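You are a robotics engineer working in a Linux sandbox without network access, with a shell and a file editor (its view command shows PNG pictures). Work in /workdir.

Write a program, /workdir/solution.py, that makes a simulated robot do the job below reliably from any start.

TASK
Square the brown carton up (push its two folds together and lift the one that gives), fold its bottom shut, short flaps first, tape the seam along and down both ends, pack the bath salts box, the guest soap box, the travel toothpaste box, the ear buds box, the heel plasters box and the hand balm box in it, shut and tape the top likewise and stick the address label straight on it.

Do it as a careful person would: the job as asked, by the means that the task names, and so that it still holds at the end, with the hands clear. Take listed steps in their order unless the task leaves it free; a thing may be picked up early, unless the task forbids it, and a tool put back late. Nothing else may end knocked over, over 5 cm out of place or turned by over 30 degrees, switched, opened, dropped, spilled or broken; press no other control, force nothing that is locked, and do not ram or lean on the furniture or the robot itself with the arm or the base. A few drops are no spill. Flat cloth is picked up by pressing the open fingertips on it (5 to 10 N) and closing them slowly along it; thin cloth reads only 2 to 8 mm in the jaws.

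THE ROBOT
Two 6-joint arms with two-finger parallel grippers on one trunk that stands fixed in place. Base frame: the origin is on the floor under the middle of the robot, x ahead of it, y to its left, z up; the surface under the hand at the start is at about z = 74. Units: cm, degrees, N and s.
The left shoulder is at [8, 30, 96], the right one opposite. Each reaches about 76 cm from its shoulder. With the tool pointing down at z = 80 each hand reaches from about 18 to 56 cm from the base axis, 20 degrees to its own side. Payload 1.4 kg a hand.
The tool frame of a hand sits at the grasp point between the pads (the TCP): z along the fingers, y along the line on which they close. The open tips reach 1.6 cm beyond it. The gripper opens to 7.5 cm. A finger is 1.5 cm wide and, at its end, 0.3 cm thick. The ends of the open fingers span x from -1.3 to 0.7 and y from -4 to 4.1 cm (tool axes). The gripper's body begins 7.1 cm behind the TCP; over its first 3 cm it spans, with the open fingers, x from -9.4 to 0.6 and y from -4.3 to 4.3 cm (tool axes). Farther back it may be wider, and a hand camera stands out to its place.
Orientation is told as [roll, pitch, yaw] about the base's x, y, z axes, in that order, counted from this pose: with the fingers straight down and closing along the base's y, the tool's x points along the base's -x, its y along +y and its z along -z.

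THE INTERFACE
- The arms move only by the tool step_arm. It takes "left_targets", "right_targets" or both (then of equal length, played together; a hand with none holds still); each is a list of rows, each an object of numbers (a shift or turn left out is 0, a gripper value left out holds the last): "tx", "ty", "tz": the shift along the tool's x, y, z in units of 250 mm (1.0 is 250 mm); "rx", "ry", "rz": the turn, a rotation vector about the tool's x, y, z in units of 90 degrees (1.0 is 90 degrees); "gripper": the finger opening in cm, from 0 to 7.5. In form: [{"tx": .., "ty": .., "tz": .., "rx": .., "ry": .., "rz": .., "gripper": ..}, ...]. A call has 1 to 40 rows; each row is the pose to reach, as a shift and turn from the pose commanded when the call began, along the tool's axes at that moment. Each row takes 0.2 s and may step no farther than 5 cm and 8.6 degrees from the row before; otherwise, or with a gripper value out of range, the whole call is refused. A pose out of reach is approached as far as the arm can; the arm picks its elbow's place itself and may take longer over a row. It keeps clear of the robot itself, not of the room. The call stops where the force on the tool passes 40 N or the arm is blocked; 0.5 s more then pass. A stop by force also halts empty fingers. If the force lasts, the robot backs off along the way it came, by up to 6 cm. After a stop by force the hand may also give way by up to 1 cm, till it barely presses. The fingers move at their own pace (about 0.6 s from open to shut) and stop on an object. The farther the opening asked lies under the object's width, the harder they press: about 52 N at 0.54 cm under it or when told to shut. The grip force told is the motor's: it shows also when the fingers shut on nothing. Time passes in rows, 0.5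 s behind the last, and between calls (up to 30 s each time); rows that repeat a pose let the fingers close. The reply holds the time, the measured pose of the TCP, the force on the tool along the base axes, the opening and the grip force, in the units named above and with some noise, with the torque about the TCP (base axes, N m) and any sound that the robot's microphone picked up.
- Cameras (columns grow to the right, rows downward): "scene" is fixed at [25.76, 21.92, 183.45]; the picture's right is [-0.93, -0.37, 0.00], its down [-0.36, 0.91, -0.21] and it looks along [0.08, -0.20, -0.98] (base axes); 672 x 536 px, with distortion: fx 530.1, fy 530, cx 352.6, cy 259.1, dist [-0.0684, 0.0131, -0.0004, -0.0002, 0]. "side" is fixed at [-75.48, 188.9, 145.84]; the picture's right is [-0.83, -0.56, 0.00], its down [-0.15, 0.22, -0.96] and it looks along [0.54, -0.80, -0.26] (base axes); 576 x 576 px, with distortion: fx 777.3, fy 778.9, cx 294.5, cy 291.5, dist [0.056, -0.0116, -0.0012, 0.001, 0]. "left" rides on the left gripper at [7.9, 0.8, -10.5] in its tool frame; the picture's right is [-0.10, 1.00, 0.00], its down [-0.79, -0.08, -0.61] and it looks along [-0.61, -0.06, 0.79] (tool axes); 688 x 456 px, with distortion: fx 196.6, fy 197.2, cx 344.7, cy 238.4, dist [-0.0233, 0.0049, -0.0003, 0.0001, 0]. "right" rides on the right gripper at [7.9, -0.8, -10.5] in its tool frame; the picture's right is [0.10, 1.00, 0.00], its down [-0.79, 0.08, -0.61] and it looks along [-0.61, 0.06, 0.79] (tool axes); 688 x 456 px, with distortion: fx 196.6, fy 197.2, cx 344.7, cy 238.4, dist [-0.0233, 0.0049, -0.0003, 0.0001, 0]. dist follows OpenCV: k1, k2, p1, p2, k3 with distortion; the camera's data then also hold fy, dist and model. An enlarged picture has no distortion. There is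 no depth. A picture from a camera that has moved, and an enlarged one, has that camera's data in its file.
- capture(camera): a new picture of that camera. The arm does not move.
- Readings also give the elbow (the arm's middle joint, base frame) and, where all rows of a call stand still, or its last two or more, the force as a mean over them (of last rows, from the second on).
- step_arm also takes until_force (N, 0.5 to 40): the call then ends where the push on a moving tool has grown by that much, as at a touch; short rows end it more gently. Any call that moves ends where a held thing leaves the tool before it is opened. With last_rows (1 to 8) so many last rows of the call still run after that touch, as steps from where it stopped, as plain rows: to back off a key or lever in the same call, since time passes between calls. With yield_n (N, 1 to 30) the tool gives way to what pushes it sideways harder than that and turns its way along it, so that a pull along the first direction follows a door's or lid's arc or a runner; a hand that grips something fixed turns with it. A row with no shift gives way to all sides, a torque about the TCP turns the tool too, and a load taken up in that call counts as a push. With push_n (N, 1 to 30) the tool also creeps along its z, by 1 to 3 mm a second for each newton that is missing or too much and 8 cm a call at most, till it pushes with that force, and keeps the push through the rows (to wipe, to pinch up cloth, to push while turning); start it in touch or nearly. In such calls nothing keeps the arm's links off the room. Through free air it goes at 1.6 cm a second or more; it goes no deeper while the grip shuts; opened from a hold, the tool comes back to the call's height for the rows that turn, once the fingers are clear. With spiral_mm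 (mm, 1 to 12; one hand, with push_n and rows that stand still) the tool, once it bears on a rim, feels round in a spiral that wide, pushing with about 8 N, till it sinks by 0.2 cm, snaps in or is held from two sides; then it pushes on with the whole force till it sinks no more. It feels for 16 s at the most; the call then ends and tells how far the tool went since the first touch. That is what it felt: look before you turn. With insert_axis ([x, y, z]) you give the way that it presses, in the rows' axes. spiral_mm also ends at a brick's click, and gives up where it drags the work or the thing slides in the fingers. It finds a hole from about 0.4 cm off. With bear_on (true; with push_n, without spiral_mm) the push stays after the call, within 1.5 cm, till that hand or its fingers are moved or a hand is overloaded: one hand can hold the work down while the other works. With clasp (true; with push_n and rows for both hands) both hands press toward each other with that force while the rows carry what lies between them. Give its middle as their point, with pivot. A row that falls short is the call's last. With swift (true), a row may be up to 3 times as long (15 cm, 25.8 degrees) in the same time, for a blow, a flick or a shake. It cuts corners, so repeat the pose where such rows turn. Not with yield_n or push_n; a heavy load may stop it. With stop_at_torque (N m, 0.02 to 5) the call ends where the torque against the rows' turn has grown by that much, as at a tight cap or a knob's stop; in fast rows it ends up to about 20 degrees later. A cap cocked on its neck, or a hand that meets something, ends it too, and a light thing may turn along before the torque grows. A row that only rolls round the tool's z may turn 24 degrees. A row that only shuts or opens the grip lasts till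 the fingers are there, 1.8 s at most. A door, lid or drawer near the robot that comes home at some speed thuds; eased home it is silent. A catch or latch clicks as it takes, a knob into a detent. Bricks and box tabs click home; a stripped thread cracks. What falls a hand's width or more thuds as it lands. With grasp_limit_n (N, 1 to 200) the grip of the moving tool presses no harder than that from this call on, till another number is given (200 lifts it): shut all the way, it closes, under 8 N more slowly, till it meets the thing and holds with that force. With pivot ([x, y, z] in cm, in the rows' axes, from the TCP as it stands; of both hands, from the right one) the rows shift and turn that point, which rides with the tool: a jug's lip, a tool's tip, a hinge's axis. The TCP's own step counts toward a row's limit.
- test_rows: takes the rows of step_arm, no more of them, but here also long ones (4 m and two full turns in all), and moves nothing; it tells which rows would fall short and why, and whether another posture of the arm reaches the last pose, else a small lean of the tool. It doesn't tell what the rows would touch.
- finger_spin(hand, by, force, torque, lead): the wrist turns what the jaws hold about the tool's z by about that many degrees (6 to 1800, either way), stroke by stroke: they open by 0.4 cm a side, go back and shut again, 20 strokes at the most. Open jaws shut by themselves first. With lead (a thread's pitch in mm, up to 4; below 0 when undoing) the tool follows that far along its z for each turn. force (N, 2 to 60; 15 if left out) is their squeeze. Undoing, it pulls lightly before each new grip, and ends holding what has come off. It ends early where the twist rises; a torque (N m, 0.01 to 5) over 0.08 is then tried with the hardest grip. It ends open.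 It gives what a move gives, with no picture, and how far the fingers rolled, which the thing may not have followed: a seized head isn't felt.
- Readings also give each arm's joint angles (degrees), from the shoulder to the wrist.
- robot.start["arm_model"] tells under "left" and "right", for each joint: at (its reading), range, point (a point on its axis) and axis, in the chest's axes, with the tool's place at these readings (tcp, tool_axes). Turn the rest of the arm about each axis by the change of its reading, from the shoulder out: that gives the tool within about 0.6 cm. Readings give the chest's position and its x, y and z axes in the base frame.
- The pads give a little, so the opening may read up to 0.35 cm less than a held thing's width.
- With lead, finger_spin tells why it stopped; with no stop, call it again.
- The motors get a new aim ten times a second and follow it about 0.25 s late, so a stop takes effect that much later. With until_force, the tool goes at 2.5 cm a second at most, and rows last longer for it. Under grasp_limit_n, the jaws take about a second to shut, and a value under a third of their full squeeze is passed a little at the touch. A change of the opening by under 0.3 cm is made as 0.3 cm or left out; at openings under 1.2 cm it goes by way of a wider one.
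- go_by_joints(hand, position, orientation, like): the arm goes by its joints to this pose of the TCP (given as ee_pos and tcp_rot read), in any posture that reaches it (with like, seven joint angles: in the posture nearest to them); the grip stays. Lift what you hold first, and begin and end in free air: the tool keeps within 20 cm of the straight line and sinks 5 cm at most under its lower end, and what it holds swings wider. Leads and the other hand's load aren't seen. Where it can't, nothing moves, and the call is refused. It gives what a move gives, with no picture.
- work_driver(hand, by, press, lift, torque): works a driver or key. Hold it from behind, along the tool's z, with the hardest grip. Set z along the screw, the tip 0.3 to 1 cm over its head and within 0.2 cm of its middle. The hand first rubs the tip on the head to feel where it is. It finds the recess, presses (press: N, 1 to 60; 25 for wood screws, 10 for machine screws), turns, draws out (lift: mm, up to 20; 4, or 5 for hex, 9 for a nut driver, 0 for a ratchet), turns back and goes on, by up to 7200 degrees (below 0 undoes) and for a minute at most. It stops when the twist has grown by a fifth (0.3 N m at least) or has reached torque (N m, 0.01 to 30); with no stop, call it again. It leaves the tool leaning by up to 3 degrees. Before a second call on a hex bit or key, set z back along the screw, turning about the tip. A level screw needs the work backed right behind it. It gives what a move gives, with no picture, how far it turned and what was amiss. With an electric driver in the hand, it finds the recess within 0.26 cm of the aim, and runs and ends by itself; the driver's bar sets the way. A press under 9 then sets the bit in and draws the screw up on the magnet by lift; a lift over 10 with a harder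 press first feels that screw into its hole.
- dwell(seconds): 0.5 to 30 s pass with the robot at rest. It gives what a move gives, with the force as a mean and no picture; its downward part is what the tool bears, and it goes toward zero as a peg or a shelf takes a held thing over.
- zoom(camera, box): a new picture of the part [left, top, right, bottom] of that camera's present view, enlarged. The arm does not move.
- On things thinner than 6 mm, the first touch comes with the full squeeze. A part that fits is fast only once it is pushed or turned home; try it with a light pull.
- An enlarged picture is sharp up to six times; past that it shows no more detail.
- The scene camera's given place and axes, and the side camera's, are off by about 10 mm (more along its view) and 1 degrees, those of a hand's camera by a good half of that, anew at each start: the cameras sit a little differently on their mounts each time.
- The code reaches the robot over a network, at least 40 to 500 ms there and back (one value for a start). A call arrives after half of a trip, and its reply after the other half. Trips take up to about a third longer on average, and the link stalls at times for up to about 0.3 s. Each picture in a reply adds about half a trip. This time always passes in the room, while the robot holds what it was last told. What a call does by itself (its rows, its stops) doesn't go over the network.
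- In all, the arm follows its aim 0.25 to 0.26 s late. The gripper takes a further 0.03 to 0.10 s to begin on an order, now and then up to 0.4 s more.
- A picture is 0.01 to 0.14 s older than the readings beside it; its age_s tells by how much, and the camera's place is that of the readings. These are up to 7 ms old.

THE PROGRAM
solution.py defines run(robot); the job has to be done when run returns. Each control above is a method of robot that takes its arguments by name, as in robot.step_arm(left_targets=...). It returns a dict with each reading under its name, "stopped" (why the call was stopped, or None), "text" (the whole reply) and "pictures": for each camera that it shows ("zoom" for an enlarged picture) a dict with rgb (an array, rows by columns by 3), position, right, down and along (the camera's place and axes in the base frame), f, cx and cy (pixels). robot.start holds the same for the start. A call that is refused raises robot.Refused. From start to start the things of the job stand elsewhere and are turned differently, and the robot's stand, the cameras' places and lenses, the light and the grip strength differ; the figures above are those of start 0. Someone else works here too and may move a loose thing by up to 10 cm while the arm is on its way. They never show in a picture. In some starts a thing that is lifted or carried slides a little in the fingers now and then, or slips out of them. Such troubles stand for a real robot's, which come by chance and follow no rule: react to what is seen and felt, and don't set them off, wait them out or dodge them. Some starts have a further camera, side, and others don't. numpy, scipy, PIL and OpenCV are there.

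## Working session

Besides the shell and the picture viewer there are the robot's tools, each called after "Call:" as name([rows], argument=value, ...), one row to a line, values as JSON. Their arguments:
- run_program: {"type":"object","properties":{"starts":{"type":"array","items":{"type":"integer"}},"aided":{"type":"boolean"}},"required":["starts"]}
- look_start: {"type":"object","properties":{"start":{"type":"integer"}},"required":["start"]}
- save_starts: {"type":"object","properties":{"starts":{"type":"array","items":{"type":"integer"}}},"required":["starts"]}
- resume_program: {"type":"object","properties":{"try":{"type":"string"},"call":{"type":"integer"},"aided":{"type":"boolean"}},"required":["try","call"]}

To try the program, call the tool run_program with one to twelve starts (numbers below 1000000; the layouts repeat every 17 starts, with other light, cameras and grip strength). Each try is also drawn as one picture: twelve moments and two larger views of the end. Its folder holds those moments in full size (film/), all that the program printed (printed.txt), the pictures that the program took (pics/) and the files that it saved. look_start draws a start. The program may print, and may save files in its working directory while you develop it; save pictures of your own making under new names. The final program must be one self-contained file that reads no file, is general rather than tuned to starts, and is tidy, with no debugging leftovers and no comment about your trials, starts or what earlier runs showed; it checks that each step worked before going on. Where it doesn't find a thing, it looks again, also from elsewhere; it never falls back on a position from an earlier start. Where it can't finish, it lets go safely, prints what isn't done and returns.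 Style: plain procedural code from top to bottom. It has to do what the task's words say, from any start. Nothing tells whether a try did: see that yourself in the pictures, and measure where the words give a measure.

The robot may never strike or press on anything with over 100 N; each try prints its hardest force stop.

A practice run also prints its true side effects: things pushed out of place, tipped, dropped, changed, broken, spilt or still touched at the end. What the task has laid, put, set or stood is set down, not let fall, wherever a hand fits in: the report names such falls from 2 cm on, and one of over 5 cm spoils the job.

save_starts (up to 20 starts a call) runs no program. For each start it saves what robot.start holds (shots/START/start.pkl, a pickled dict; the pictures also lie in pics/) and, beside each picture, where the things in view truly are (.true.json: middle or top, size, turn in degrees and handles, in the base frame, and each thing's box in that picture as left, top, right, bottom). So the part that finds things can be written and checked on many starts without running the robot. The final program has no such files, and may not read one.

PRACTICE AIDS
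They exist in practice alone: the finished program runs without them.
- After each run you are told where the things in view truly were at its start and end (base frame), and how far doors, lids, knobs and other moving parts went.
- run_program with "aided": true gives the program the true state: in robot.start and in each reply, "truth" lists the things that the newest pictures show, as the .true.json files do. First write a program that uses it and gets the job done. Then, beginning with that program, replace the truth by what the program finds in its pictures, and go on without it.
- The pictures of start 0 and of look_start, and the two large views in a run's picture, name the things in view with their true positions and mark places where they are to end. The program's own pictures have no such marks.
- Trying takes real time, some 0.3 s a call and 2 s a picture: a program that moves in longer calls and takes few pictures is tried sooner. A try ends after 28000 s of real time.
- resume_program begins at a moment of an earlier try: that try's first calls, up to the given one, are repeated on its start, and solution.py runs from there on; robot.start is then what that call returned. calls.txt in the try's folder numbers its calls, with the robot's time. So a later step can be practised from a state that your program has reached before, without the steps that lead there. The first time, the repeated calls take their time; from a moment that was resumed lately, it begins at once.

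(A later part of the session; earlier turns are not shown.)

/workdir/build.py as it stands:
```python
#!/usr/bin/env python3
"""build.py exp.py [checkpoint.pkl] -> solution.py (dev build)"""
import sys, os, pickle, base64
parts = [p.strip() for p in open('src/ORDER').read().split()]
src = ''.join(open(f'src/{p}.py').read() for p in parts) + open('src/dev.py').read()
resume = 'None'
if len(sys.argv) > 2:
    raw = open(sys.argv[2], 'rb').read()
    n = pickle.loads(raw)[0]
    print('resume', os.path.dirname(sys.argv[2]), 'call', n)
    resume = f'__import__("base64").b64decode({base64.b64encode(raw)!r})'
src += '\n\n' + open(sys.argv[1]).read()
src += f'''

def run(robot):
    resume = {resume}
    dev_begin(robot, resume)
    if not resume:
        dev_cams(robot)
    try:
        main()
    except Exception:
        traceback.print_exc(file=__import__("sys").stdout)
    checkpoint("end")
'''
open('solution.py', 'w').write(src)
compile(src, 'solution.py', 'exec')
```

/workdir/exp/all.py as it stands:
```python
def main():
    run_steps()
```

```bash
cd /workdir && cat src/shapes.py src/square.py && cat tools/dry.py
```

```text
# ---------------------------------------------------------------- shapes and clearance

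# Balls (x, y, z, radius) in the tool frame that cover a finger, y from its inner face, and the rest of the hand.
FINGER = np.array([
    (0.25, 0.15, 1.3, 0.3), (-0.6, 0.15, 1.3, 0.3), (0.2, 0.3, 0.2, 0.4), (-0.7, 0.3, 0.2, 0.4), (-1.6, 0.3, 0.2, 0.4),
    (0.1, 0.5, -1.2, 0.5), (-1.3, 0.5, -1.2, 0.5), (-2.7, 0.5, -1.2, 0.5), (-0.1, 0.8, -2.7, 0.75),
    (-2.0, 0.8, -2.7, 0.75), (-3.8, 0.8, -2.7, 0.75), (-0.3, 1.2, -4.3, 1.0), (-2.6, 1.2, -4.3, 1.0),
    (-4.9, 1.2, -4.3, 1.0), (-0.4, 1.7, -6.2, 1.1), (-2.5, 1.7, -6.2, 1.1), (-4.6, 1.7, -6.2, 1.1),
    (-6.6, 1.7, -6.0, 1.1), (-8.6, 1.7, -6.5, 1.1)])
PALM = np.array(
    [(x, y, -8.3, 1.3) for x in (-8.3, -5.7, -3.1, -0.5) for y in (-3.3, -1.1, 1.1, 3.3)]
    + [(-4.4, 0, -11.5, 3.0), (-4.4, 0, -14.5, 3.0), (-8.2, 0, -10.4, 1.8), (-4.4, 0, -17.0, 3.6)]
    + [(x, 0, -12.6, 0.8) for x in (-0.5, 1.0, 2.5, 4.0, 5.5, 7.0)] + [(8.5, 0, -12.1, 2.0)])
TIP = vec(-0.2, 0, 1.6)


def moved(balls, pose):
    centres = pose[0][..., None, :] + balls[:, :3] @ transposed(pose[1])
    return np.concatenate([centres, np.broadcast_to(balls[:, 3:], centres.shape[:-1] + (1,))], -1)


def hand_balls(opening, behind=9.0):
    """Balls of the hand in its own frame, with only those of the fingers that lie behind a given z."""
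    finger = FINGER[FINGER[:, 2] < behind] + (0, opening / 2, 0, 0)
    return np.vstack([finger, finger * (1, -1, 1, 1), PALM])


def arm_balls(hand, q):
    (shoulder, elbow, bend, wrist, centre, _), _ = arm_chain(hand, q)
    motor = centre + 6.5 * turn(Z, q[..., 0]) @ turn(Y, q[..., 1:4].sum(-1) - 180) @ X
    links = ((0.8 * shoulder + 0.2 * elbow, elbow, 4, 4.5), (elbow, bend, 1, 6.0), (elbow, elbow, 1, 7.5),
             (bend, wrist, 5, 4.2), (wrist, centre, 2, 3.9), (wrist, motor, 2, 3.1), (centre, motor, 2, 3.1))
    centres = np.stack([a + (b - a) * (k + 1) / n for a, b, n, _ in links for k in range(n)], -2)
    radii = np.array([[r] for _, _, n, r in links for _ in range(n)])
    return np.concatenate([centres, np.broadcast_to(radii, centres.shape[:-1] + (1,))], -1)


def body_balls(hand, pose, local):
    """Balls of the whole arm, from those that ride with its tool."""
    return np.concatenate([moved(local, pose), arm_balls(hand, joints_at(hand, pose))], -2)


def block(centre, half, R=np.eye(3)):
    return np.asarray(centre, float), R, np.asarray(half, float)


def blocks_at(pose, blocks):
    return [(*compose(pose, one), one[2]) for one in blocks]


def clearance(balls, blocks):
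    """The least distance between some balls and some blocks."""
    least = np.full(balls.shape[:-2], 99.0)
    points = balls[..., :3].reshape(-1, 3)
    low, high = points.min(0, initial=999), points.max(0, initial=-999)
    for centre, R, half in blocks:
        if (abs(centre - (low + high) / 2) < abs(R) @ half + (high - low) / 2 + 9).all():
            x, y, z = abs(R.T @ (points - centre).T) - half[:, None]
            outside = np.sqrt(np.maximum(x, 0) ** 2 + np.maximum(y, 0) ** 2 + np.maximum(z, 0) ** 2)
            distance = outside + np.minimum(np.maximum(x, np.maximum(y, z)), 0)
            least = np.minimum(least, (distance.reshape(balls.shape[:-1]) - balls[..., 3]).min(-1))
    return least


def apart(a, b):
    """The least distance between two sets of balls."""
    p, q = a[..., :3], b[..., :3]
    squares = (p * p).sum(-1)[..., None] + (q * q).sum(-1)[..., None, :] - 2 * p @ transposed(q)
    return (np.sqrt(np.maximum(squares, 0)) - a[..., 3:] - b[..., None, :, 3]).min((-1, -2))


TABLE_TOP = block((70, 0, TABLE - 5), (55, 90, 5))
STAND = block((0, 0, 86.3), (18.5, 42.5, 3.2))
MAST = block((-2.5, 0, 125), (4, 4, 40))

# The carton's frame: x to its right wall, y to its front wall, z to its top. Its shear is 90 when square.
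WALL = 0.35
LONG, WIDE, HIGH = 11.35, 7.85, 5.05
FLAP = 7.55
SHORT_FACES, LONG_FACES = ("left", "right"), ("back", "front")
ENDS = {"top": 1.0, "bottom": -1.0}


def wall_frame(face, shear=90.0):
    """A wall's middle and its outward normal in the carton's frame."""
    c, s = cos_sin(shear)
    sign = 1.0 if face in ("right", "front") else -1.0
    inner, out = ((LONG - WALL) * X, np.array([s, c, 0])) if face in SHORT_FACES else ((WIDE - WALL) * np.array([-c, s, 0]), Y)
    return sign * (inner + WALL / 2 * out), sign * out


def flap_frame(face, end, angle, shear=90.0):
    """A flap's pose in the carton's frame: x along its hinge, y to its free edge, z out of its outer face."""
    middle, out = wall_frame(face, shear)
    up = ENDS[end] * Z
    c, s = cos_sin(vec(angle))
    edge, normal = c * up - s * out, c * out + s * up
    return middle + up * (HIGH - WALL * (face in SHORT_FACES)), axes_of(np.cross(edge, normal), edge, normal)


def flap_block(face, end, angle, shear=90.0):
    hinge, axes = flap_frame(face, end, angle, shear)
    return block(hinge + axes[:, 1] * FLAP / 2, (7.2 if face in SHORT_FACES else 10.7, FLAP / 2, WALL / 2), axes)


def carton_parts(flaps, shear=90.0):
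    """Blocks of the walls and of each flap; flaps maps (face, end) to an angle from the wall's line."""
    parts = {"walls": []}
    for face in SHORT_FACES + LONG_FACES:
        middle, out = wall_frame(face, shear)
        half = (WIDE - WALL, HIGH - WALL, WALL / 2) if face in SHORT_FACES else (LONG - WALL, HIGH, WALL / 2)
        parts["walls"].append(block(middle, half, axes_of(np.cross(Z, out), Z, out)))
        for end in ENDS:
            parts[face, end] = [flap_block(face, end, flaps.get((face, end), 0.0), shear)]
    return parts


CARTON_PARTS = tuple(carton_parts({}))


def note_carton(pose, shear=None):
    S.pose["carton"], S.shear = pose[:2], shear or S.shear
    for name, blocks in carton_parts(S.flaps, S.shear).items():
        S.blocks[name] = blocks_at(pose, blocks)


def carton_state():
    return S.pose["carton"], S.shear, dict(S.flaps)


def suppose(state):
    pose, shear, S.flaps = state
    note_carton(pose, shear)


def supposing(pose, judge, flaps={}):
    """What a function gives if the carton stands square at this pose, with some flaps at other angles."""
    before = carton_state()
    suppose((pose, 90.0, {**S.flaps, **flaps}))
    try:
        return judge()
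    finally:
        suppose(before)


def on_table(pose, blocks):
    """The pose at the height where these blocks of it rest on the table."""
    places, axes, halves = map(np.array, zip(*blocks))
    return shifted(pose, (TABLE - (point_of(pose, places)[:, 2] - (abs(pose[1][2] @ axes) * halves).sum(1)).min()) * Z)


def standing(x, y, heading, end):
    """The carton's pose when it stands with this end up: on its open top flaps, or on its shut bottom."""
    along, top = toward(heading), ENDS[end] * Z
    return vec(x, y, TABLE + HIGH + (WALL / 2 if end == "top" else FLAP)), axes_of(along, np.cross(top, along), top)


# ---------------------------------------------------------------- squaring the carton up

# For each angle between the walls: the push along the diagonal, the pushes down on the left and the right fold, the
# right fingers' tilt toward the carton, the height of the left fingertips, and how far the carton has slid along.
SQUARING = np.array([(9, 18, 6, 0, 15, 0.2, 0), (15, 22, 6, 0, 15, 0.2, 0), (21, 22, 6, 0, 15, 0.2, 0), (30, 18, 6, 0, 14, 0.2, 0),
                     (50, 11, 4, 0, 10, 0.2, 0), (70, 7, 2, 0, 4, 0.4, 0), (88, 5, 0, 0, 0, 0.9, 1), (105, 4, 0, 2, -5, 0.6, 1),
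                     (120, 3, 0, 6, -8, 0.6, 1)])
SPRING_BACK = ((130, 7), (138, 6), (125, 4), (110, 2), (95, 1), (85, 0))
PRYING = ((9, 13), (9, 16), (9, 19), (12, 23), (20, 24), (28, 20), (36, 15))
FINGER_BACK, FINGER_SLOPE = vec(-1.3, 0, 1.6), vec(-0.7, 0, -1)


def flat_place(pose):
    """Where the lying carton's lower wall has its middle, and its heading."""
    return point_of(pose, wall_frame("front", S.shear)[0]) * (1, 1, 0) + TABLE * Z, heading_of(pose[1][:, 0])


def note_flat(place, heading, shear):
    R = flat_axes(heading)
    note_carton((place + WALL / 2 * Z - R @ wall_frame("front", shear)[0], R), shear)


def squaring_place():
    return vec(47.5, np.clip(flat_place(S.pose["carton"])[0][1], -3, 3), TABLE), -90.0


def at_folds(place, heading, angle, push, left_down=1.0, down=0.0, tilt=15.0, height=0.2, leans=(8.0, 10.0), out=0.0, pry=None):
    """The hands' poses at the two folds. The right fold lies under the sloping back of the fingers and rises with them.

    To pry, the left hand is open and rolled by that much, so that its outer pad is a ramp under the left fold."""
    along, frame, (c, s) = toward(heading), turn(Z, heading + 90), cos_sin(angle)
    left = place - (11 + out + 0.35 * s) * along + height * Z
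    right = place + (11 + out + 15 * c + 0.35 * s) * along + (15 * s + (0.4 if pry else 0.9)) * Z
    way = unit(left - right)
    left_axes = frame @ (rpy(-pry, 0, 0) if pry else rpy(-30 - max(angle - 60, 0) / 3, -leans[0], 0))
    right_axes = frame @ turn(X, tilt) @ turn(Y, -leans[1] - 0.3 * min(angle, 70)) @ TOOL_DOWN @ turn(Z, -90)
    return {"left": placed(left, left_axes, TIP + 3.75 * bool(pry) * Y, -push * way * (1, 1, 0) - left_down * Z),
            "right": placed(right, right_axes, FINGER_BACK + min(1.5, 0.6 + angle / 40) * FINGER_SLOPE, push * way - down * Z)}


def reach_for_folds(place, heading):
    """The hands' leans that suit this place best, and their poses just outside the folds."""
    options = np.arange(-20.0, 45, 6)
    leans, outside = [], {}
    for hand in HANDS:
        poses = [at_folds(place, heading, S.shear, 0, leans=(lean, lean), out=1.8)[hand][:2] for lean in options]
        margins = [min(margin(hand, pose, hand_balls(0), room(*CARTON_PARTS)[1:]), slack(hand, shifted(pose, 4 * Z)) / 6, 2.5) for pose in poses]
        k = np.argmax(margins - abs(options - 10) / 30)
        dbg('folds', hand, options[k], margins[k])
        leans.append(options[k])
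        outside[hand] = poses[k]
    return np.array(leans), outside


def move_both(rows, **options):
    move(**{hand: [row[hand] for row in rows] for hand in HANDS}, **options)


def raised(row, by):
    return {hand: shifted(pose[:2], by * Z) for hand, pose in row.items()}


def slide_flat_carton(target):
    """Take the lying carton between the fingertips and slide it to a place and heading."""
    fingers(left=0, right=0)
    for hand, pose in raised(reach_for_folds(*flat_place(S.pose["carton"]))[1], 4).items():
        go(hand, pose)
    stayed("carton")
    place, heading = flat_place(S.pose["carton"])
    leans, outside = reach_for_folds(place, heading)
    move_both([raised(outside, 3), {hand: with_tip(pose, -3 * Z) for hand, pose in outside.items()}], step=0.8)
    move_both([at_folds(place + t * (target[0] - place), heading + t * wrap(target[1] - heading), S.shear, push * (1 - S.shear / 100),
                        leans=leans + t * ((8, 10) - leans)) for t, push in ((0, 6), (0, 12), (0.25, 12), (0.5, 12), (0.75, 12), (1, 12))],
              step=1.0, swing=3.0)
    note_flat(*target, S.shear)
    dbg(fl('slid'))


def pry_open(place, heading, roll, tilt, strength):
    """Push the folds of the flat carton together till it gapes."""
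    def at(angle, push, down, out=0.0):
        return at_folds(place, heading, angle, push, down, tilt=tilt, out=out, pry=roll)

    move_both([at_folds(place, heading, S.shear, 0, 0, out=out) for out in (0, 1.5)], step=1.0)
    lift(3 * Z, "left")
    move_both([raised(at(S.shear, 0, 0, 1.3), 3)], grip={"left": 7.5})
    move_both([at(S.shear, 0, 2.5, 1.3), at(S.shear, 8, 2.5)], step=0.8)
    for angle, push in PRYING:
        move_both([at(angle, strength * push, 6)], step=1.0, hold=1)
        dbg(fl(angle))
    rest(3.0)
    move_both([at(28, 6, 3), at(22, 0, 0), at(22, 0, 0, 2.0), raised(at(22, 0, 0, 3.0), 5)], step=1.0)
    note_flat(place, heading, 20.0)


def push_folds_together(place, heading):
    """Push the folds together, lift the right one and lead it on well past square, since the creases spring back."""
    slide = max(place[1] + 3, 0) * toward(heading)
    rows = [at_folds(place + slid * slide, heading, *stage) for *stage, slid in SQUARING[SQUARING[:, 0] >= S.shear - 3]]
    move_both([row for row in rows for _ in range(2)], step=1.0)
    dbg(fl('pushed'))
    move([shifted(rows[-1]["left"][:2], 14 * unit(Z - toward(heading)))])
    rows = [at_folds(place + slide, heading, angle, 0, 0, down, -8)["right"] for angle, down in SPRING_BACK]
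    move(right=[row for row in rows for _ in range(2)] + [shifted(rows[-1][:2], 5 * toward(heading) + 3 * Z)], step=1.0)
    note_flat(place + slide, heading, 88.0)


def square_up():
    track()
    for style in ((36, 12, 1.0), (42, 18, 1.1), (33, 6, 1.15), (39, 14, 1.2), (45, 10, 1.2), (36, 20, 1.2)):
        if S.shear > 55:
            return
        place = squaring_place()
        slide_flat_carton(place)
        if S.shear < 12:
            pry_open(*place, *style)
        else:
            push_folds_together(*place)
        stand_by(*HANDS)
        track()
    require(S.shear > 55, "the carton stays flat")
"""dry run of the whole chain with a kinematic fake robot: dry.py layout [until]"""
src=open('/workdir/tmp/t1.py').read().split("if __name__")[0]; exec(src)
print=say
class Dry:
    class Refused(Exception): pass
    def __init__(s,start): s.start=start; s.n=0; s.truth={}; s.rows=0
    def reply(s): s.n+=1; return dict(S.now,stopped=None,text='')
    def step_arm(s,**k):
        S.now=dict(S.now)
        for h in HANDS:
            rows=k.get(h+'_targets')
            if not rows: continue
            g=rows[0].get('gripper',gap(h)); r=rows[-1]
            set_now(h,compose(S.sent[h],(vec(r['tx'],r['ty'],r['tz'])*25,from_rotvec(vec(r['rx'],r['ry'],r['rz'])*math.pi/2))),g or 0.25)
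        s.rows+=len(k.get('left_targets') or k['right_targets'])+3.5
        return s.reply()
    def dwell(s,seconds): s.rows+=5*seconds; return s.reply()
def dry(n,until=None,start=1):
    global shoot,relocate,track,look_in_hand,require,fl,gt,contents,checkpoint
    sc,H,T=get(n); S.robot=Dry(S.robot.start)
    for h in HANDS: set_now(h,PARK[h]); S.sent[h]=read_pose(h)
    S.near_edge,S.home=min(corners_of(name)[:,0].min() for name in THINGS),S.pose['gun']
    if start>1: S.__dict__.update(pickle.load(open(f'tmp/dry/{n}_{start}.pkl','rb')))
    shoot=lambda *a: sc; relocate=lambda name:(np.zeros(3),np.eye(3)); track=lambda *f,**k:1; look_in_hand=lambda h:None
    global record,keep,seam_is_taped,tape_share,keep_watch,check_label
    fl=gt=contents=record=keep=keep_watch=check_label=lambda *a:None; seam_is_taped=tape_share=lambda *a:1; S.packed=set()
    def require(c,w):
        if w=='the carton stays flat': return
        if not c and "missed" not in w and "slipped" not in w: raise Trouble(w)
    global move
    def move(left=None,right=None,_move=move,**k):
        for h,path in (('left',left),('right',right)):
            sl=[int(slack(h,p)) for p in path or []]
            if min(sl,default=9)<0: print('   SLACK',h,sl,sys._getframe(1).f_code.co_name,sys._getframe(1).f_lineno)
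        return _move(left,right,**k)
    for what,step,*args in STEPS[start:until]:
        pickle.dump({k:v for k,v in S.__dict__.items() if k!='robot'},open(f'tmp/dry/{n}_{[x[0] for x in STEPS].index(what)}.pkl','wb'))
        t=time.process_time(); r=S.robot.rows
        try: step(*args)
        except Exception as e: print('FAILED',what,repr(e)); say(*[f.name+': '+f.line[:110] for f in traceback.extract_tb(e.__traceback__)[1:-1]],sep='\n'); return
        print(f'DONE {what} cpu {time.process_time()-t:.0f} sim {(S.robot.rows-r)/5:.0f}')
if __name__=='__main__':
    for n in sys.argv[1].split(','):
        print('=== layout',n); dry(int(n),*map(int,sys.argv[2:]))
```

```bash
cd /workdir && python3 build.py exp/all.py && wc -l solution.py
```

```text
2952 solution.py
```

Call:
run_program(starts=[0,1,2,3,8,12], aided=true)

```text
start 0: the program ran to its end; ended at 992 s after 506 calls; force stops 0; side effects: none; picture: runs/097_start0/film.png
truly, at the start (base frame, cm): brown carton middle [39.8, 4.5, 74.2], turned -59.0 degrees; bath salts box middle [43.3, 26.3, 76.0], turned -60.0 degrees; brown carton inside top [36.0, 2.2, 81.8], turned -59.0 degrees; guest soap box middle [31.6, 27.5, 75.5], turned -6.0 degrees; travel toothpaste box middle [60.0, 16.1, 75.4], turned -26.0 degrees; ear buds box middle [63.2, 4.4, 75.9], turned 141.0 degrees; heel plasters box middle [38.9, 44.4, 75.2], turned 6.0 degrees; hand balm box middle [27.3, -25.2, 76.0], turned 65.0 degrees; address label middle [63.1, 33.4, 81.5], turned -91.0 degrees; brown carton left bottom flap middle [30.7, 3.1, 74.8], turned to 0.0 degrees (shut 90.0, open 0.0); brown carton front bottom flap middle [32.2, -0.1, 74.2], turned to 0.0 degrees (shut 90.0, open 0.0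); brown carton left wall middle [38.0, 7.5, 74.8], turned to 2.0 degrees (shut 90.0, open 0.0); brown carton back bottom flap middle [40.0, -12.9, 75.1], turned to 0.0 degrees (shut 90.0, open 0.0); brown carton left top flap middle [45.3, 11.9, 74.8], turned to 0.0 degrees (shut 90.0, open 0.0); brown carton back wall middle [47.6, -8.3, 75.1], turned to 178.0 degrees (shut 90.0, open 0.0); brown carton front top flap middle [47.4, 9.1, 74.2], turned to 0.0 degrees (shut 90.0, open 0.0)
truly, at the end (base frame, cm): brown carton middle [37.9, 27.3, 74.2], turned -69.0 degrees; bath salts box middle [38.8, 44.1, 76.0], turned -71.0 degrees; brown carton inside top [33.7, 25.7, 81.8], turned -69.0 degrees; guest soap box middle [27.2, 37.7, 75.5], turned 22.0 degrees; travel toothpaste box middle [55.6, 47.9, 75.4], turned 20.0 degrees; ear buds box middle [63.6, 20.2, 75.9], turned 171.0 degrees; heel plasters box middle [36.3, 50.6, 75.2], turned 19.0 degrees; hand balm box middle [27.3, -25.2, 76.0], turned 65.0 degrees; address label middle [63.1, 33.4, 81.5], turned -91.0 degrees; brown carton left wall middle [36.6, 30.6, 74.8], turned to 2.0 degrees (shut 90.0, open 0.0); brown carton left top flap middle [44.5, 33.7, 74.8], turned to 0.2 degrees (shut 90.0, open 0.0); brown carton left bottom flap middle [28.7, 27.5, 74.8], turned to 0.0 degrees (shut 90.0, open 0.0); brown carton front top flap middle [46.2, 30.6, 74.2], turned to 0.0 degrees (shut 90.0, open 0.0); brown carton front bottom flap middle [29.6, 24.1, 74.2], turned to 0.0 degrees (shut 90.0, open 0.0); red tape gun middle [42.9, -54.9, 76.9], turned 35.0 degrees; brown carton back wall middle [43.4, 13.4, 75.1], turned to 178.0 degrees (shut 90.0, open 0.0)
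truly, parts that move: brown carton left bottom flap turns from 90 (shut) to 0 (open) degrees: 0 at the start, 0 to 0 on the way, 0 at the end; brown carton front bottom flap turns from 90 (shut) to 0 (open) degrees: 0 at the start, 0 to 0 on the way, 0 at the end; brown carton left wall turns from 90 (shut) to 0 (open) degrees: 2 at the start, 2 to 2 on the way, 2 at the end; brown carton back bottom flap turns from 90 (shut) to 0 (open) degrees: 0 at the start, 0 to 0 on the way, 0 at the end; brown carton left top flap turns from 90 (shut) to 0 (open) degrees: 0 at the start, 0 to 0.4 on the way, 0.2 at the end; brown carton back wall turns from 90 (shut) to 0 (open) degrees: 178 at the start, 178 to 178 on the way, 178 at the end; brown carton front top flap turns from 90 (shut) to 0 (open) degrees: 0 at the start, 0 to 0 on the way, 0 at the end; brown carton back top flap turns from 90 (shut) to 0 (open) degrees: 0 at the start, 0 to 0.5 on the way, 0.4 at the end
249 square the carton up Trouble: the carton has moved
279 square the carton up Trouble: the carton has moved
355 square the carton up Trouble: the carton has moved
499 square the carton up Trouble: the carton has moved
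GAVE UP square the carton up

start 1: the program ran to its end; ended at 1891 s after 873 calls; force stops 0; side effects: none; picture: runs/097_start1/film.png
truly, at the start (base frame, cm): brown carton middle [48.7, 7.1, 74.2], turned -86.0 degrees; bath salts box middle [40.3, 48.9, 76.0], turned -84.0 degrees; brown carton inside top [44.2, 6.7, 81.8], turned -86.0 degrees; guest soap box middle [49.9, 40.6, 75.5], turned 144.0 degrees; travel toothpaste box middle [69.3, 14.7, 75.4], turned -65.0 degrees; ear buds box middle [69.6, -2.4, 75.9], turned -159.0 degrees; heel plasters box middle [45.1, 27.2, 75.2], turned 50.0 degrees; hand balm box middle [56.5, -26.3, 76.0], turned 57.0 degrees; address label middle [61.7, 40.8, 81.5], turned -101.0 degrees; brown carton back bottom flap middle [40.9, -8.5, 75.1], turned to 0.0 degrees (shut 90.0, open 0.0); brown carton front bottom flap middle [39.8, 6.4, 74.2], turned to 0.0 degrees (shut 90.0, open 0.0); brown carton left bottom flap middle [40.0, 10.0, 74.8], turned to 0.0 degrees (shut 90.0, open 0.0); brown carton back wall middle [49.7, -7.9, 75.1], turned to 178.0 degrees (shut 90.0, open 0.0); brown carton left wall middle [48.4, 10.6, 74.8], turned to 2.0 degrees (shut 90.0, open 0.0); brown carton back top flap middle [58.6, -7.3, 75.1], turned to 0.0 degrees (shut 90.0, open 0.0); brown carton front top flap middle [57.6, 7.7, 74.2], turned to 0.0 degrees (shut 90.0, open 0.0)
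truly, at the end (base frame, cm): brown carton middle [49.3, 12.9, 74.2], turned -91.0 degrees; bath salts box middle [40.3, 48.9, 76.0], turned -84.0 degrees; brown carton inside top [44.8, 12.9, 81.8], turned -91.0 degrees; guest soap box middle [49.9, 40.7, 75.5], turned 145.0 degrees; travel toothpaste box middle [69.3, 14.7, 75.4], turned -65.0 degrees; ear buds box middle [69.6, -2.4, 75.9], turned -159.0 degrees; heel plasters box middle [40.2, 40.1, 75.2], turned -8.0 degrees; hand balm box middle [47.3, -35.7, 76.0], turned -9.0 degrees; address label middle [61.7, 40.8, 81.5], turned -101.0 degrees; red tape gun middle [43.1, -52.1, 76.9], turned 55.0 degrees; brown carton left bottom flap middle [40.9, 16.5, 74.9], turned to 0.1 degrees (shut 90.0, open 0.0); brown carton left wall middle [49.4, 16.4, 75.0], turned to 3.0 degrees (shut 90.0, open 0.0); brown carton front bottom flap middle [40.4, 13.0, 74.2], turned to 0.0 degrees (shut 90.0, open 0.0); label feeder middle [64.2, 40.3, 77.7], turned -101.0 degrees; brown carton left top flap middle [57.9, 16.2, 74.9], turned to 0.1 degrees (shut 90.0, open 0.0); brown carton right bottom flap middle [40.5, -5.5, 74.6], turned to -0.0 degrees (shut 90.0, open 0.0)
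truly, parts that move: brown carton back bottom flap turns from 90 (shut) to 0 (open) degrees: 0 at the start, 0 to 0 on the way, 0 at the end; brown carton front bottom flap turns from 90 (shut) to 0 (open) degrees: 0 at the start, 0 to 0 on the way, 0 at the end; brown carton left bottom flap turns from 90 (shut) to 0 (open) degrees: 0 at the start, 0 to 0.1 on the way, 0.1 at the end; brown carton back wall turns from 90 (shut) to 0 (open) degrees: 178 at the start, 148.2 to 178 on the way, 177 at the end; brown carton left wall turns from 90 (shut) to 0 (open) degrees: 2 at the start, 2 to 31.8 on the way, 3 at the end; brown carton back top flap turns from 90 (shut) to 0 (open) degrees: 0 at the start, 0 to 0 on the way, 0 at the end; brown carton front top flap turns from 90 (shut) to 0 (open) degrees: 0 at the start, 0 to 0 on the way, 0 at the end; brown carton left top flap turns from 90 (shut) to 0 (open) degrees: 0 at the start, 0 to 0.1 on the way, 0.1 at the end
113 make room Trouble: the ear buds box has moved
314 square the carton up Trouble: the carton stays flat
492 square the carton up Trouble: the carton stays flat
688 square the carton up Trouble: the carton stays flat
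866 square the carton up Trouble: the carton stays flat
GAVE UP square the carton up

start 2: the program ran to its end; ended at 2139 s after 976 calls; force stops 0; side effects: none; picture: runs/097_start2/film.png
truly, at the start (base frame, cm): brown carton middle [49.2, -9.2, 74.2], turned -91.0 degrees; bath salts box middle [39.9, 29.5, 76.0], turned -13.0 degrees; brown carton inside top [44.8, -9.1, 81.8], turned -91.0 degrees; guest soap box middle [36.9, 13.5, 75.5], turned 115.0 degrees; travel toothpaste box middle [67.2, 0.0, 75.4], turned -96.0 degrees; ear buds box middle [66.8, -37.4, 75.9], turned 73.0 degrees; heel plasters box middle [55.6, 15.0, 75.2], turned -94.0 degrees; hand balm box middle [42.9, -38.8, 76.0], turned 71.0 degrees; address label middle [64.7, 18.4, 81.5], turned -80.0 degrees; brown carton back bottom flap middle [40.1, -24.0, 75.1], turned to 0.0 degrees (shut 90.0, open 0.0); brown carton right bottom flap middle [40.5, -27.6, 74.4], turned to -0.0 degrees (shut 90.0, open 0.0); brown carton front bottom flap middle [40.3, -9.1, 74.2], turned to 0.0 degrees (shut 90.0, open 0.0); brown carton left bottom flap middle [40.8, -5.6, 74.8], turned to 0.0 degrees (shut 90.0, open 0.0); brown carton back wall middle [49.0, -24.2, 75.1], turned to 178.0 degrees (shut 90.0, open 0.0); brown carton left wall middle [49.3, -5.7, 74.8], turned to 2.0 degrees (shut 90.0, open 0.0); brown carton back top flap middle [57.9, -24.3, 75.1], turned to 0.0 degrees (shut 90.0, open 0.0)
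truly, at the end (base frame, cm): brown carton middle [47.5, 2.8, 74.2], turned -90.0 degrees; bath salts box middle [37.5, 44.9, 76.0], turned 10.0 degrees; brown carton inside top [43.1, 2.8, 81.8], turned -90.0 degrees; guest soap box middle [51.7, 46.8, 75.5], turned -176.0 degrees; travel toothpaste box middle [65.0, 36.7, 75.4], turned -42.0 degrees; ear buds box middle [66.8, -37.4, 75.9], turned 73.0 degrees; heel plasters box middle [46.4, 51.4, 75.2], turned -162.0 degrees; hand balm box middle [35.2, -43.5, 76.0], turned -27.0 degrees; address label middle [64.7, 18.4, 81.5], turned -80.0 degrees; red tape gun middle [43.1, -54.9, 76.9], turned 35.0 degrees; brown carton right bottom flap middle [39.0, -15.6, 75.4], turned to -0.0 degrees (shut 90.0, open 0.0); brown carton back bottom flap middle [38.6, -12.0, 77.1], turned to 0.3 degrees (shut 90.0, open 0.0); brown carton right wall middle [47.5, -15.6, 75.4], turned to 9.7 degrees (shut 90.0, open 0.0); brown carton back wall middle [47.5, -12.0, 77.1], turned to 170.3 degrees (shut 90.0, open 0.0); brown carton right top flap middle [56.0, -15.6, 75.4], turned to -0.1 degrees (shut 90.0, open 0.0); brown carton left bottom flap middle [39.0, 6.5, 75.8], turned to 0.2 degrees (shut 90.0, open 0.0)
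truly, parts that move: brown carton back bottom flap turns from 90 (shut) to 0 (open) degrees: 0 at the start, 0 to 0.3 on the way, 0.3 at the end; brown carton right bottom flap turns from 90 (shut) to 0 (open) degrees: -0 at the start, -0 to -0 on the way, -0 at the end; brown carton front bottom flap turns from 90 (shut) to 0 (open) degrees: 0 at the start, 0 to 0.1 on the way, 0 at the end; brown carton left bottom flap turns from 90 (shut) to 0 (open) degrees: 0 at the start, 0 to 0.2 on the way, 0.2 at the end; brown carton back wall turns from 90 (shut) to 0 (open) degrees: 178 at the start, 148.2 to 178 on the way, 170.3 at the end; brown carton left wall turns from 90 (shut) to 0 (open) degrees: 2 at the start, 2 to 31.8 on the way, 9.7 at the end; brown carton back top flap turns from 90 (shut) to 0 (open) degrees: 0 at the start, 0 to 0.4 on the way, 0.4 at the end; brown carton left top flap turns from 90 (shut) to 0 (open) degrees: 0 at the start, 0 to 0.2 on the way, 0.2 at the end
133 make room Trouble: the guest soap box has moved
176 make room Trouble: the fingers missed the travel toothpaste box
379 square the carton up Trouble: the carton stays flat
589 square the carton up Trouble: the carton stays flat
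791 square the carton up Trouble: the carton stays flat
969 square the carton up Trouble: the carton stays flat
GAVE UP square the carton up

start 3: the program ran to its end; ended at 980 s after 389 calls; force stops 3, the hardest at 67 N; side effects: none; picture: runs/097_start3/film.png
truly, at the start (base frame, cm): brown carton middle [43.6, 1.1, 74.2], turned -86.0 degrees; bath salts box middle [46.0, 23.7, 76.0], turned 5.0 degrees; brown carton inside top [39.2, 0.8, 81.8], turned -86.0 degrees; guest soap box middle [47.3, 33.7, 75.5], turned 4.0 degrees; travel toothpaste box middle [63.1, 9.1, 75.4], turned -94.0 degrees; ear buds box middle [66.1, -11.2, 75.9], turned 135.0 degrees; heel plasters box middle [33.7, 30.7, 75.2], turned 24.0 degrees; hand balm box middle [33.7, -32.5, 76.0], turned 17.0 degrees; address label middle [58.7, 35.6, 81.5], turned -112.0 degrees; brown carton back bottom flap middle [35.7, -14.4, 75.1], turned to 0.0 degrees (shut 90.0, open 0.0); brown carton back wall middle [44.6, -13.8, 75.1], turned to 178.0 degrees (shut 90.0, open 0.0); brown carton front bottom flap middle [34.8, 0.6, 74.2], turned to 0.0 degrees (shut 90.0, open 0.0); brown carton left bottom flap middle [34.9, 4.1, 74.8], turned to 0.0 degrees (shut 90.0, open 0.0); brown carton left wall middle [43.4, 4.6, 74.8], turned to 2.0 degrees (shut 90.0, open 0.0); brown carton back top flap middle [53.5, -13.3, 75.1], turned to 0.0 degrees (shut 90.0, open 0.0); brown carton front top flap middle [52.5, 1.7, 74.2], turned to 0.0 degrees (shut 90.0, open 0.0)
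truly, at the end (base frame, cm): brown carton middle [42.2, 25.5, 74.2], turned -120.0 degrees; bath salts box middle [48.5, 35.6, 77.3], turned -30.0 degrees; brown carton inside top [38.3, 27.8, 81.8], turned -120.0 degrees; guest soap box middle [49.0, 41.5, 75.5], turned -21.0 degrees; travel toothpaste box middle [43.7, 46.0, 75.4], turned 28.0 degrees; ear buds box middle [55.7, -36.2, 75.9], turned 173.0 degrees; heel plasters box middle [33.6, 42.2, 75.2], turned 35.0 degrees; hand balm box middle [33.7, -32.5, 76.0], turned 17.0 degrees; address label middle [58.7, 35.5, 81.5], turned -112.0 degrees; brown carton left bottom flap middle [36.6, 32.9, 74.8], turned to 0.0 degrees (shut 90.0, open 0.0); brown carton front bottom flap middle [34.5, 30.0, 74.2], turned to 0.1 degrees (shut 90.0, open 0.0); brown carton left wall middle [43.9, 28.6, 74.8], turned to 2.0 degrees (shut 90.0, open 0.0); red tape gun middle [43.0, -55.5, 76.9], turned 36.0 degrees; brown carton left top flap middle [51.3, 24.3, 74.8], turned to 0.4 degrees (shut 90.0, open 0.0); brown carton back bottom flap middle [26.9, 17.1, 75.1], turned to 0.0 degrees (shut 90.0, open 0.0); brown carton front top flap middle [49.8, 21.1, 74.2], turned to 0.0 degrees (shut 90.0, open 0.0)
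truly, parts that move: brown carton back bottom flap turns from 90 (shut) to 0 (open) degrees: 0 at the start, 0 to 0 on the way, 0 at the end; brown carton back wall turns from 90 (shut) to 0 (open) degrees: 178 at the start, 178 to 178 on the way, 178 at the end; brown carton front bottom flap turns from 90 (shut) to 0 (open) degrees: 0 at the start, 0 to 0.1 on the way, 0.1 at the end; brown carton left bottom flap turns from 90 (shut) to 0 (open) degrees: 0 at the start, 0 to 0 on the way, 0 at the end; brown carton left wall turns from 90 (shut) to 0 (open) degrees: 2 at the start, 2 to 2 on the way, 2 at the end; brown carton back top flap turns from 90 (shut) to 0 (open) degrees: 0 at the start, 0 to 0 on the way, 0 at the end; brown carton front top flap turns from 90 (shut) to 0 (open) degrees: 0 at the start, 0 to 0.1 on the way, 0 at the end; brown carton left top flap turns from 90 (shut) to 0 (open) degrees: 0 at the start, 0 to 0.4 on the way, 0.4 at the end
114 make room Trouble: the ear buds box has moved
307 square the carton up Trouble: a move was stopped
334 square the carton up Trouble: a move was stopped
365 square the carton up Trouble: a move was stopped
382 square the carton up Trouble: a place is out of reach
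GAVE UP square the carton up

start 8: the program ran to its end; ended at 2517 s after 1001 calls; force stops 0; side effects: parcel soap on the floor; parcel salts on the floor; parcel paste on the floor; picture: runs/097_start8/film.png
truly, at the start (base frame, cm): brown carton middle [49.9, -10.3, 74.2], turned -87.0 degrees; bath salts box middle [37.7, 11.4, 76.0], turned 80.0 degrees; brown carton inside top [45.4, -10.5, 81.8], turned -87.0 degrees; guest soap box middle [50.4, 34.3, 75.5], turned -117.0 degrees; travel toothpaste box middle [64.3, 13.2, 75.4], turned 22.0 degrees; ear buds box middle [68.9, -38.0, 75.9], turned 48.0 degrees; heel plasters box middle [69.1, -12.6, 75.2], turned -173.0 degrees; hand balm box middle [50.2, -40.0, 76.0], turned 30.0 degrees; address label middle [62.8, 25.8, 81.5], turned -65.0 degrees; brown carton back bottom flap middle [41.8, -25.7, 75.1], turned to 0.0 degrees (shut 90.0, open 0.0); brown carton front bottom flap middle [41.0, -10.8, 74.2], turned to 0.0 degrees (shut 90.0, open 0.0); brown carton right bottom flap middle [42.4, -29.2, 74.4], turned to -0.0 degrees (shut 90.0, open 0.0); brown carton left bottom flap middle [41.2, -7.2, 74.8], turned to 0.0 degrees (shut 90.0, open 0.0); brown carton back wall middle [50.7, -25.3, 75.1], turned to 178.0 degrees (shut 90.0, open 0.0); brown carton right wall middle [50.9, -28.8, 74.4], turned to 2.0 degrees (shut 90.0, open 0.0); brown carton left wall middle [49.7, -6.8, 74.8], turned to 2.0 degrees (shut 90.0, open 0.0)
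truly, at the end (base frame, cm): 
truly, parts that move: brown carton back bottom flap turns from 90 (shut) to 0 (open) degrees: 0 at the start, 0 to 0 on the way, 0 at the end; brown carton front bottom flap turns from 90 (shut) to 0 (open) degrees: 0 at the start, 0 to 0 on the way, 0 at the end; brown carton right bottom flap turns from 90 (shut) to 0 (open) degrees: -0 at the start, -0.1 to 0.1 on the way, 0.1 at the end; brown carton left bottom flap turns from 90 (shut) to 0 (open) degrees: 0 at the start, 0 to 0.1 on the way, 0.1 at the end; brown carton back wall turns from 90 (shut) to 0 (open) degrees: 178 at the start, 150.7 to 178 on the way, 177.1 at the end; brown carton right wall turns from 90 (shut) to 0 (open) degrees: 2 at the start, 2 to 29.3 on the way, 2.9 at the end; brown carton left wall turns from 90 (shut) to 0 (open) degrees: 2 at the start, 2 to 29.3 on the way, 2.9 at the end; brown carton left top flap turns from 90 (shut) to 0 (open) degrees: 0 at the start, 0 to 0.2 on the way, 0.2 at the end
335 square the carton up Trouble: the carton stays flat
552 square the carton up Trouble: the carton stays flat
738 square the carton up Trouble: the carton stays flat
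791 square the carton up Trouble: the arm finds no free way
961 square the carton up Trouble: the carton stays flat
1001 square the carton up Trouble: the arm finds no free way
GAVE UP square the carton up

start 12: the program ran to its end; ended at 461 s after 206 calls; force stops 0; side effects: none; picture: runs/097_start12/film.png
truly, at the start (base frame, cm): brown carton middle [49.0, 7.5, 74.2], turned -90.0 degrees; bath salts box middle [36.9, 27.2, 76.0], turned 73.0 degrees; brown carton inside top [44.5, 7.5, 81.8], turned -90.0 degrees; guest soap box middle [41.4, 49.0, 75.5], turned 18.0 degrees; travel toothpaste box middle [69.6, 23.5, 75.4], turned -2.0 degrees; ear buds box middle [66.8, -0.1, 75.9], turned -74.0 degrees; heel plasters box middle [47.0, 23.4, 75.2], turned -113.0 degrees; hand balm box middle [69.6, -22.5, 76.0], turned 86.0 degrees; address label middle [61.5, 37.5, 81.5], turned -90.0 degrees; brown carton back bottom flap middle [40.1, -7.5, 75.1], turned to 0.0 degrees (shut 90.0, open 0.0); brown carton right bottom flap middle [40.5, -11.0, 74.4], turned to -0.0 degrees (shut 90.0, open 0.0); brown carton front bottom flap middle [40.1, 7.5, 74.2], turned to 0.0 degrees (shut 90.0, open 0.0); brown carton left bottom flap middle [40.5, 11.0, 74.8], turned to 0.0 degrees (shut 90.0, open 0.0); brown carton back wall middle [49.0, -7.5, 75.1], turned to 178.0 degrees (shut 90.0, open 0.0); brown carton left wall middle [49.0, 11.0, 74.8], turned to 2.0 degrees (shut 90.0, open 0.0); brown carton back top flap middle [57.9, -7.5, 75.1], turned to 0.0 degrees (shut 90.0, open 0.0)
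truly, at the end (base frame, cm): brown carton middle [49.0, 7.5, 74.2], turned -90.0 degrees; bath salts box middle [36.9, 27.2, 76.0], turned 73.0 degrees; brown carton inside top [44.5, 7.5, 81.8], turned -90.0 degrees; guest soap box middle [41.4, 49.0, 75.5], turned 18.0 degrees; travel toothpaste box middle [69.6, 23.5, 75.4], turned -2.0 degrees; ear buds box middle [66.8, -0.1, 75.9], turned -74.0 degrees; heel plasters box middle [47.5, 39.6, 75.2], turned -166.0 degrees; hand balm box middle [51.6, -36.0, 76.0], turned -8.0 degrees; address label middle [61.5, 37.5, 81.5], turned -90.0 degrees; red tape gun middle [42.9, -55.2, 76.9], turned 44.0 degrees; brown carton left bottom flap middle [40.5, 11.0, 74.8], turned to 0.0 degrees (shut 90.0, open 0.0); label feeder middle [64.1, 37.5, 77.7], turned -90.0 degrees; brown carton right bottom flap middle [40.5, -11.0, 74.4], turned to -0.0 degrees (shut 90.0, open 0.0); brown carton left wall middle [49.0, 11.0, 74.8], turned to 2.0 degrees (shut 90.0, open 0.0); brown carton right wall middle [49.0, -11.0, 74.4], turned to 2.0 degrees (shut 90.0, open 0.0); brown carton back bottom flap middle [40.1, -7.5, 75.1], turned to 0.0 degrees (shut 90.0, open 0.0)
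truly, parts that move: brown carton back bottom flap turns from 90 (shut) to 0 (open) degrees: 0 at the start, 0 to 0 on the way, 0 at the end; brown carton right bottom flap turns from 90 (shut) to 0 (open) degrees: -0 at the start, -0 to -0 on the way, -0 at the end; brown carton front bottom flap turns from 90 (shut) to 0 (open) degrees: 0 at the start, 0 to 0 on the way, 0 at the end; brown carton left bottom flap turns from 90 (shut) to 0 (open) degrees: 0 at the start, 0 to 0 on the way, 0 at the end; brown carton back wall turns from 90 (shut) to 0 (open) degrees: 178 at the start, 178 to 178 on the way, 178 at the end; brown carton left wall turns from 90 (shut) to 0 (open) degrees: 2 at the start, 2 to 2 on the way, 2 at the end; brown carton back top flap turns from 90 (shut) to 0 (open) degrees: 0 at the start, 0 to 0 on the way, 0 at the end; brown carton left top flap turns from 90 (shut) to 0 (open) degrees: 0 at the start, 0 to 0 on the way, 0 at the end
95 make room Trouble: the heel plasters box has moved
153 make room Trouble: the fingers missed the ear buds box
175 make room Trouble: the fingers missed the ear buds box
197 make room Trouble: the fingers missed the ear buds box
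GAVE UP make room
```

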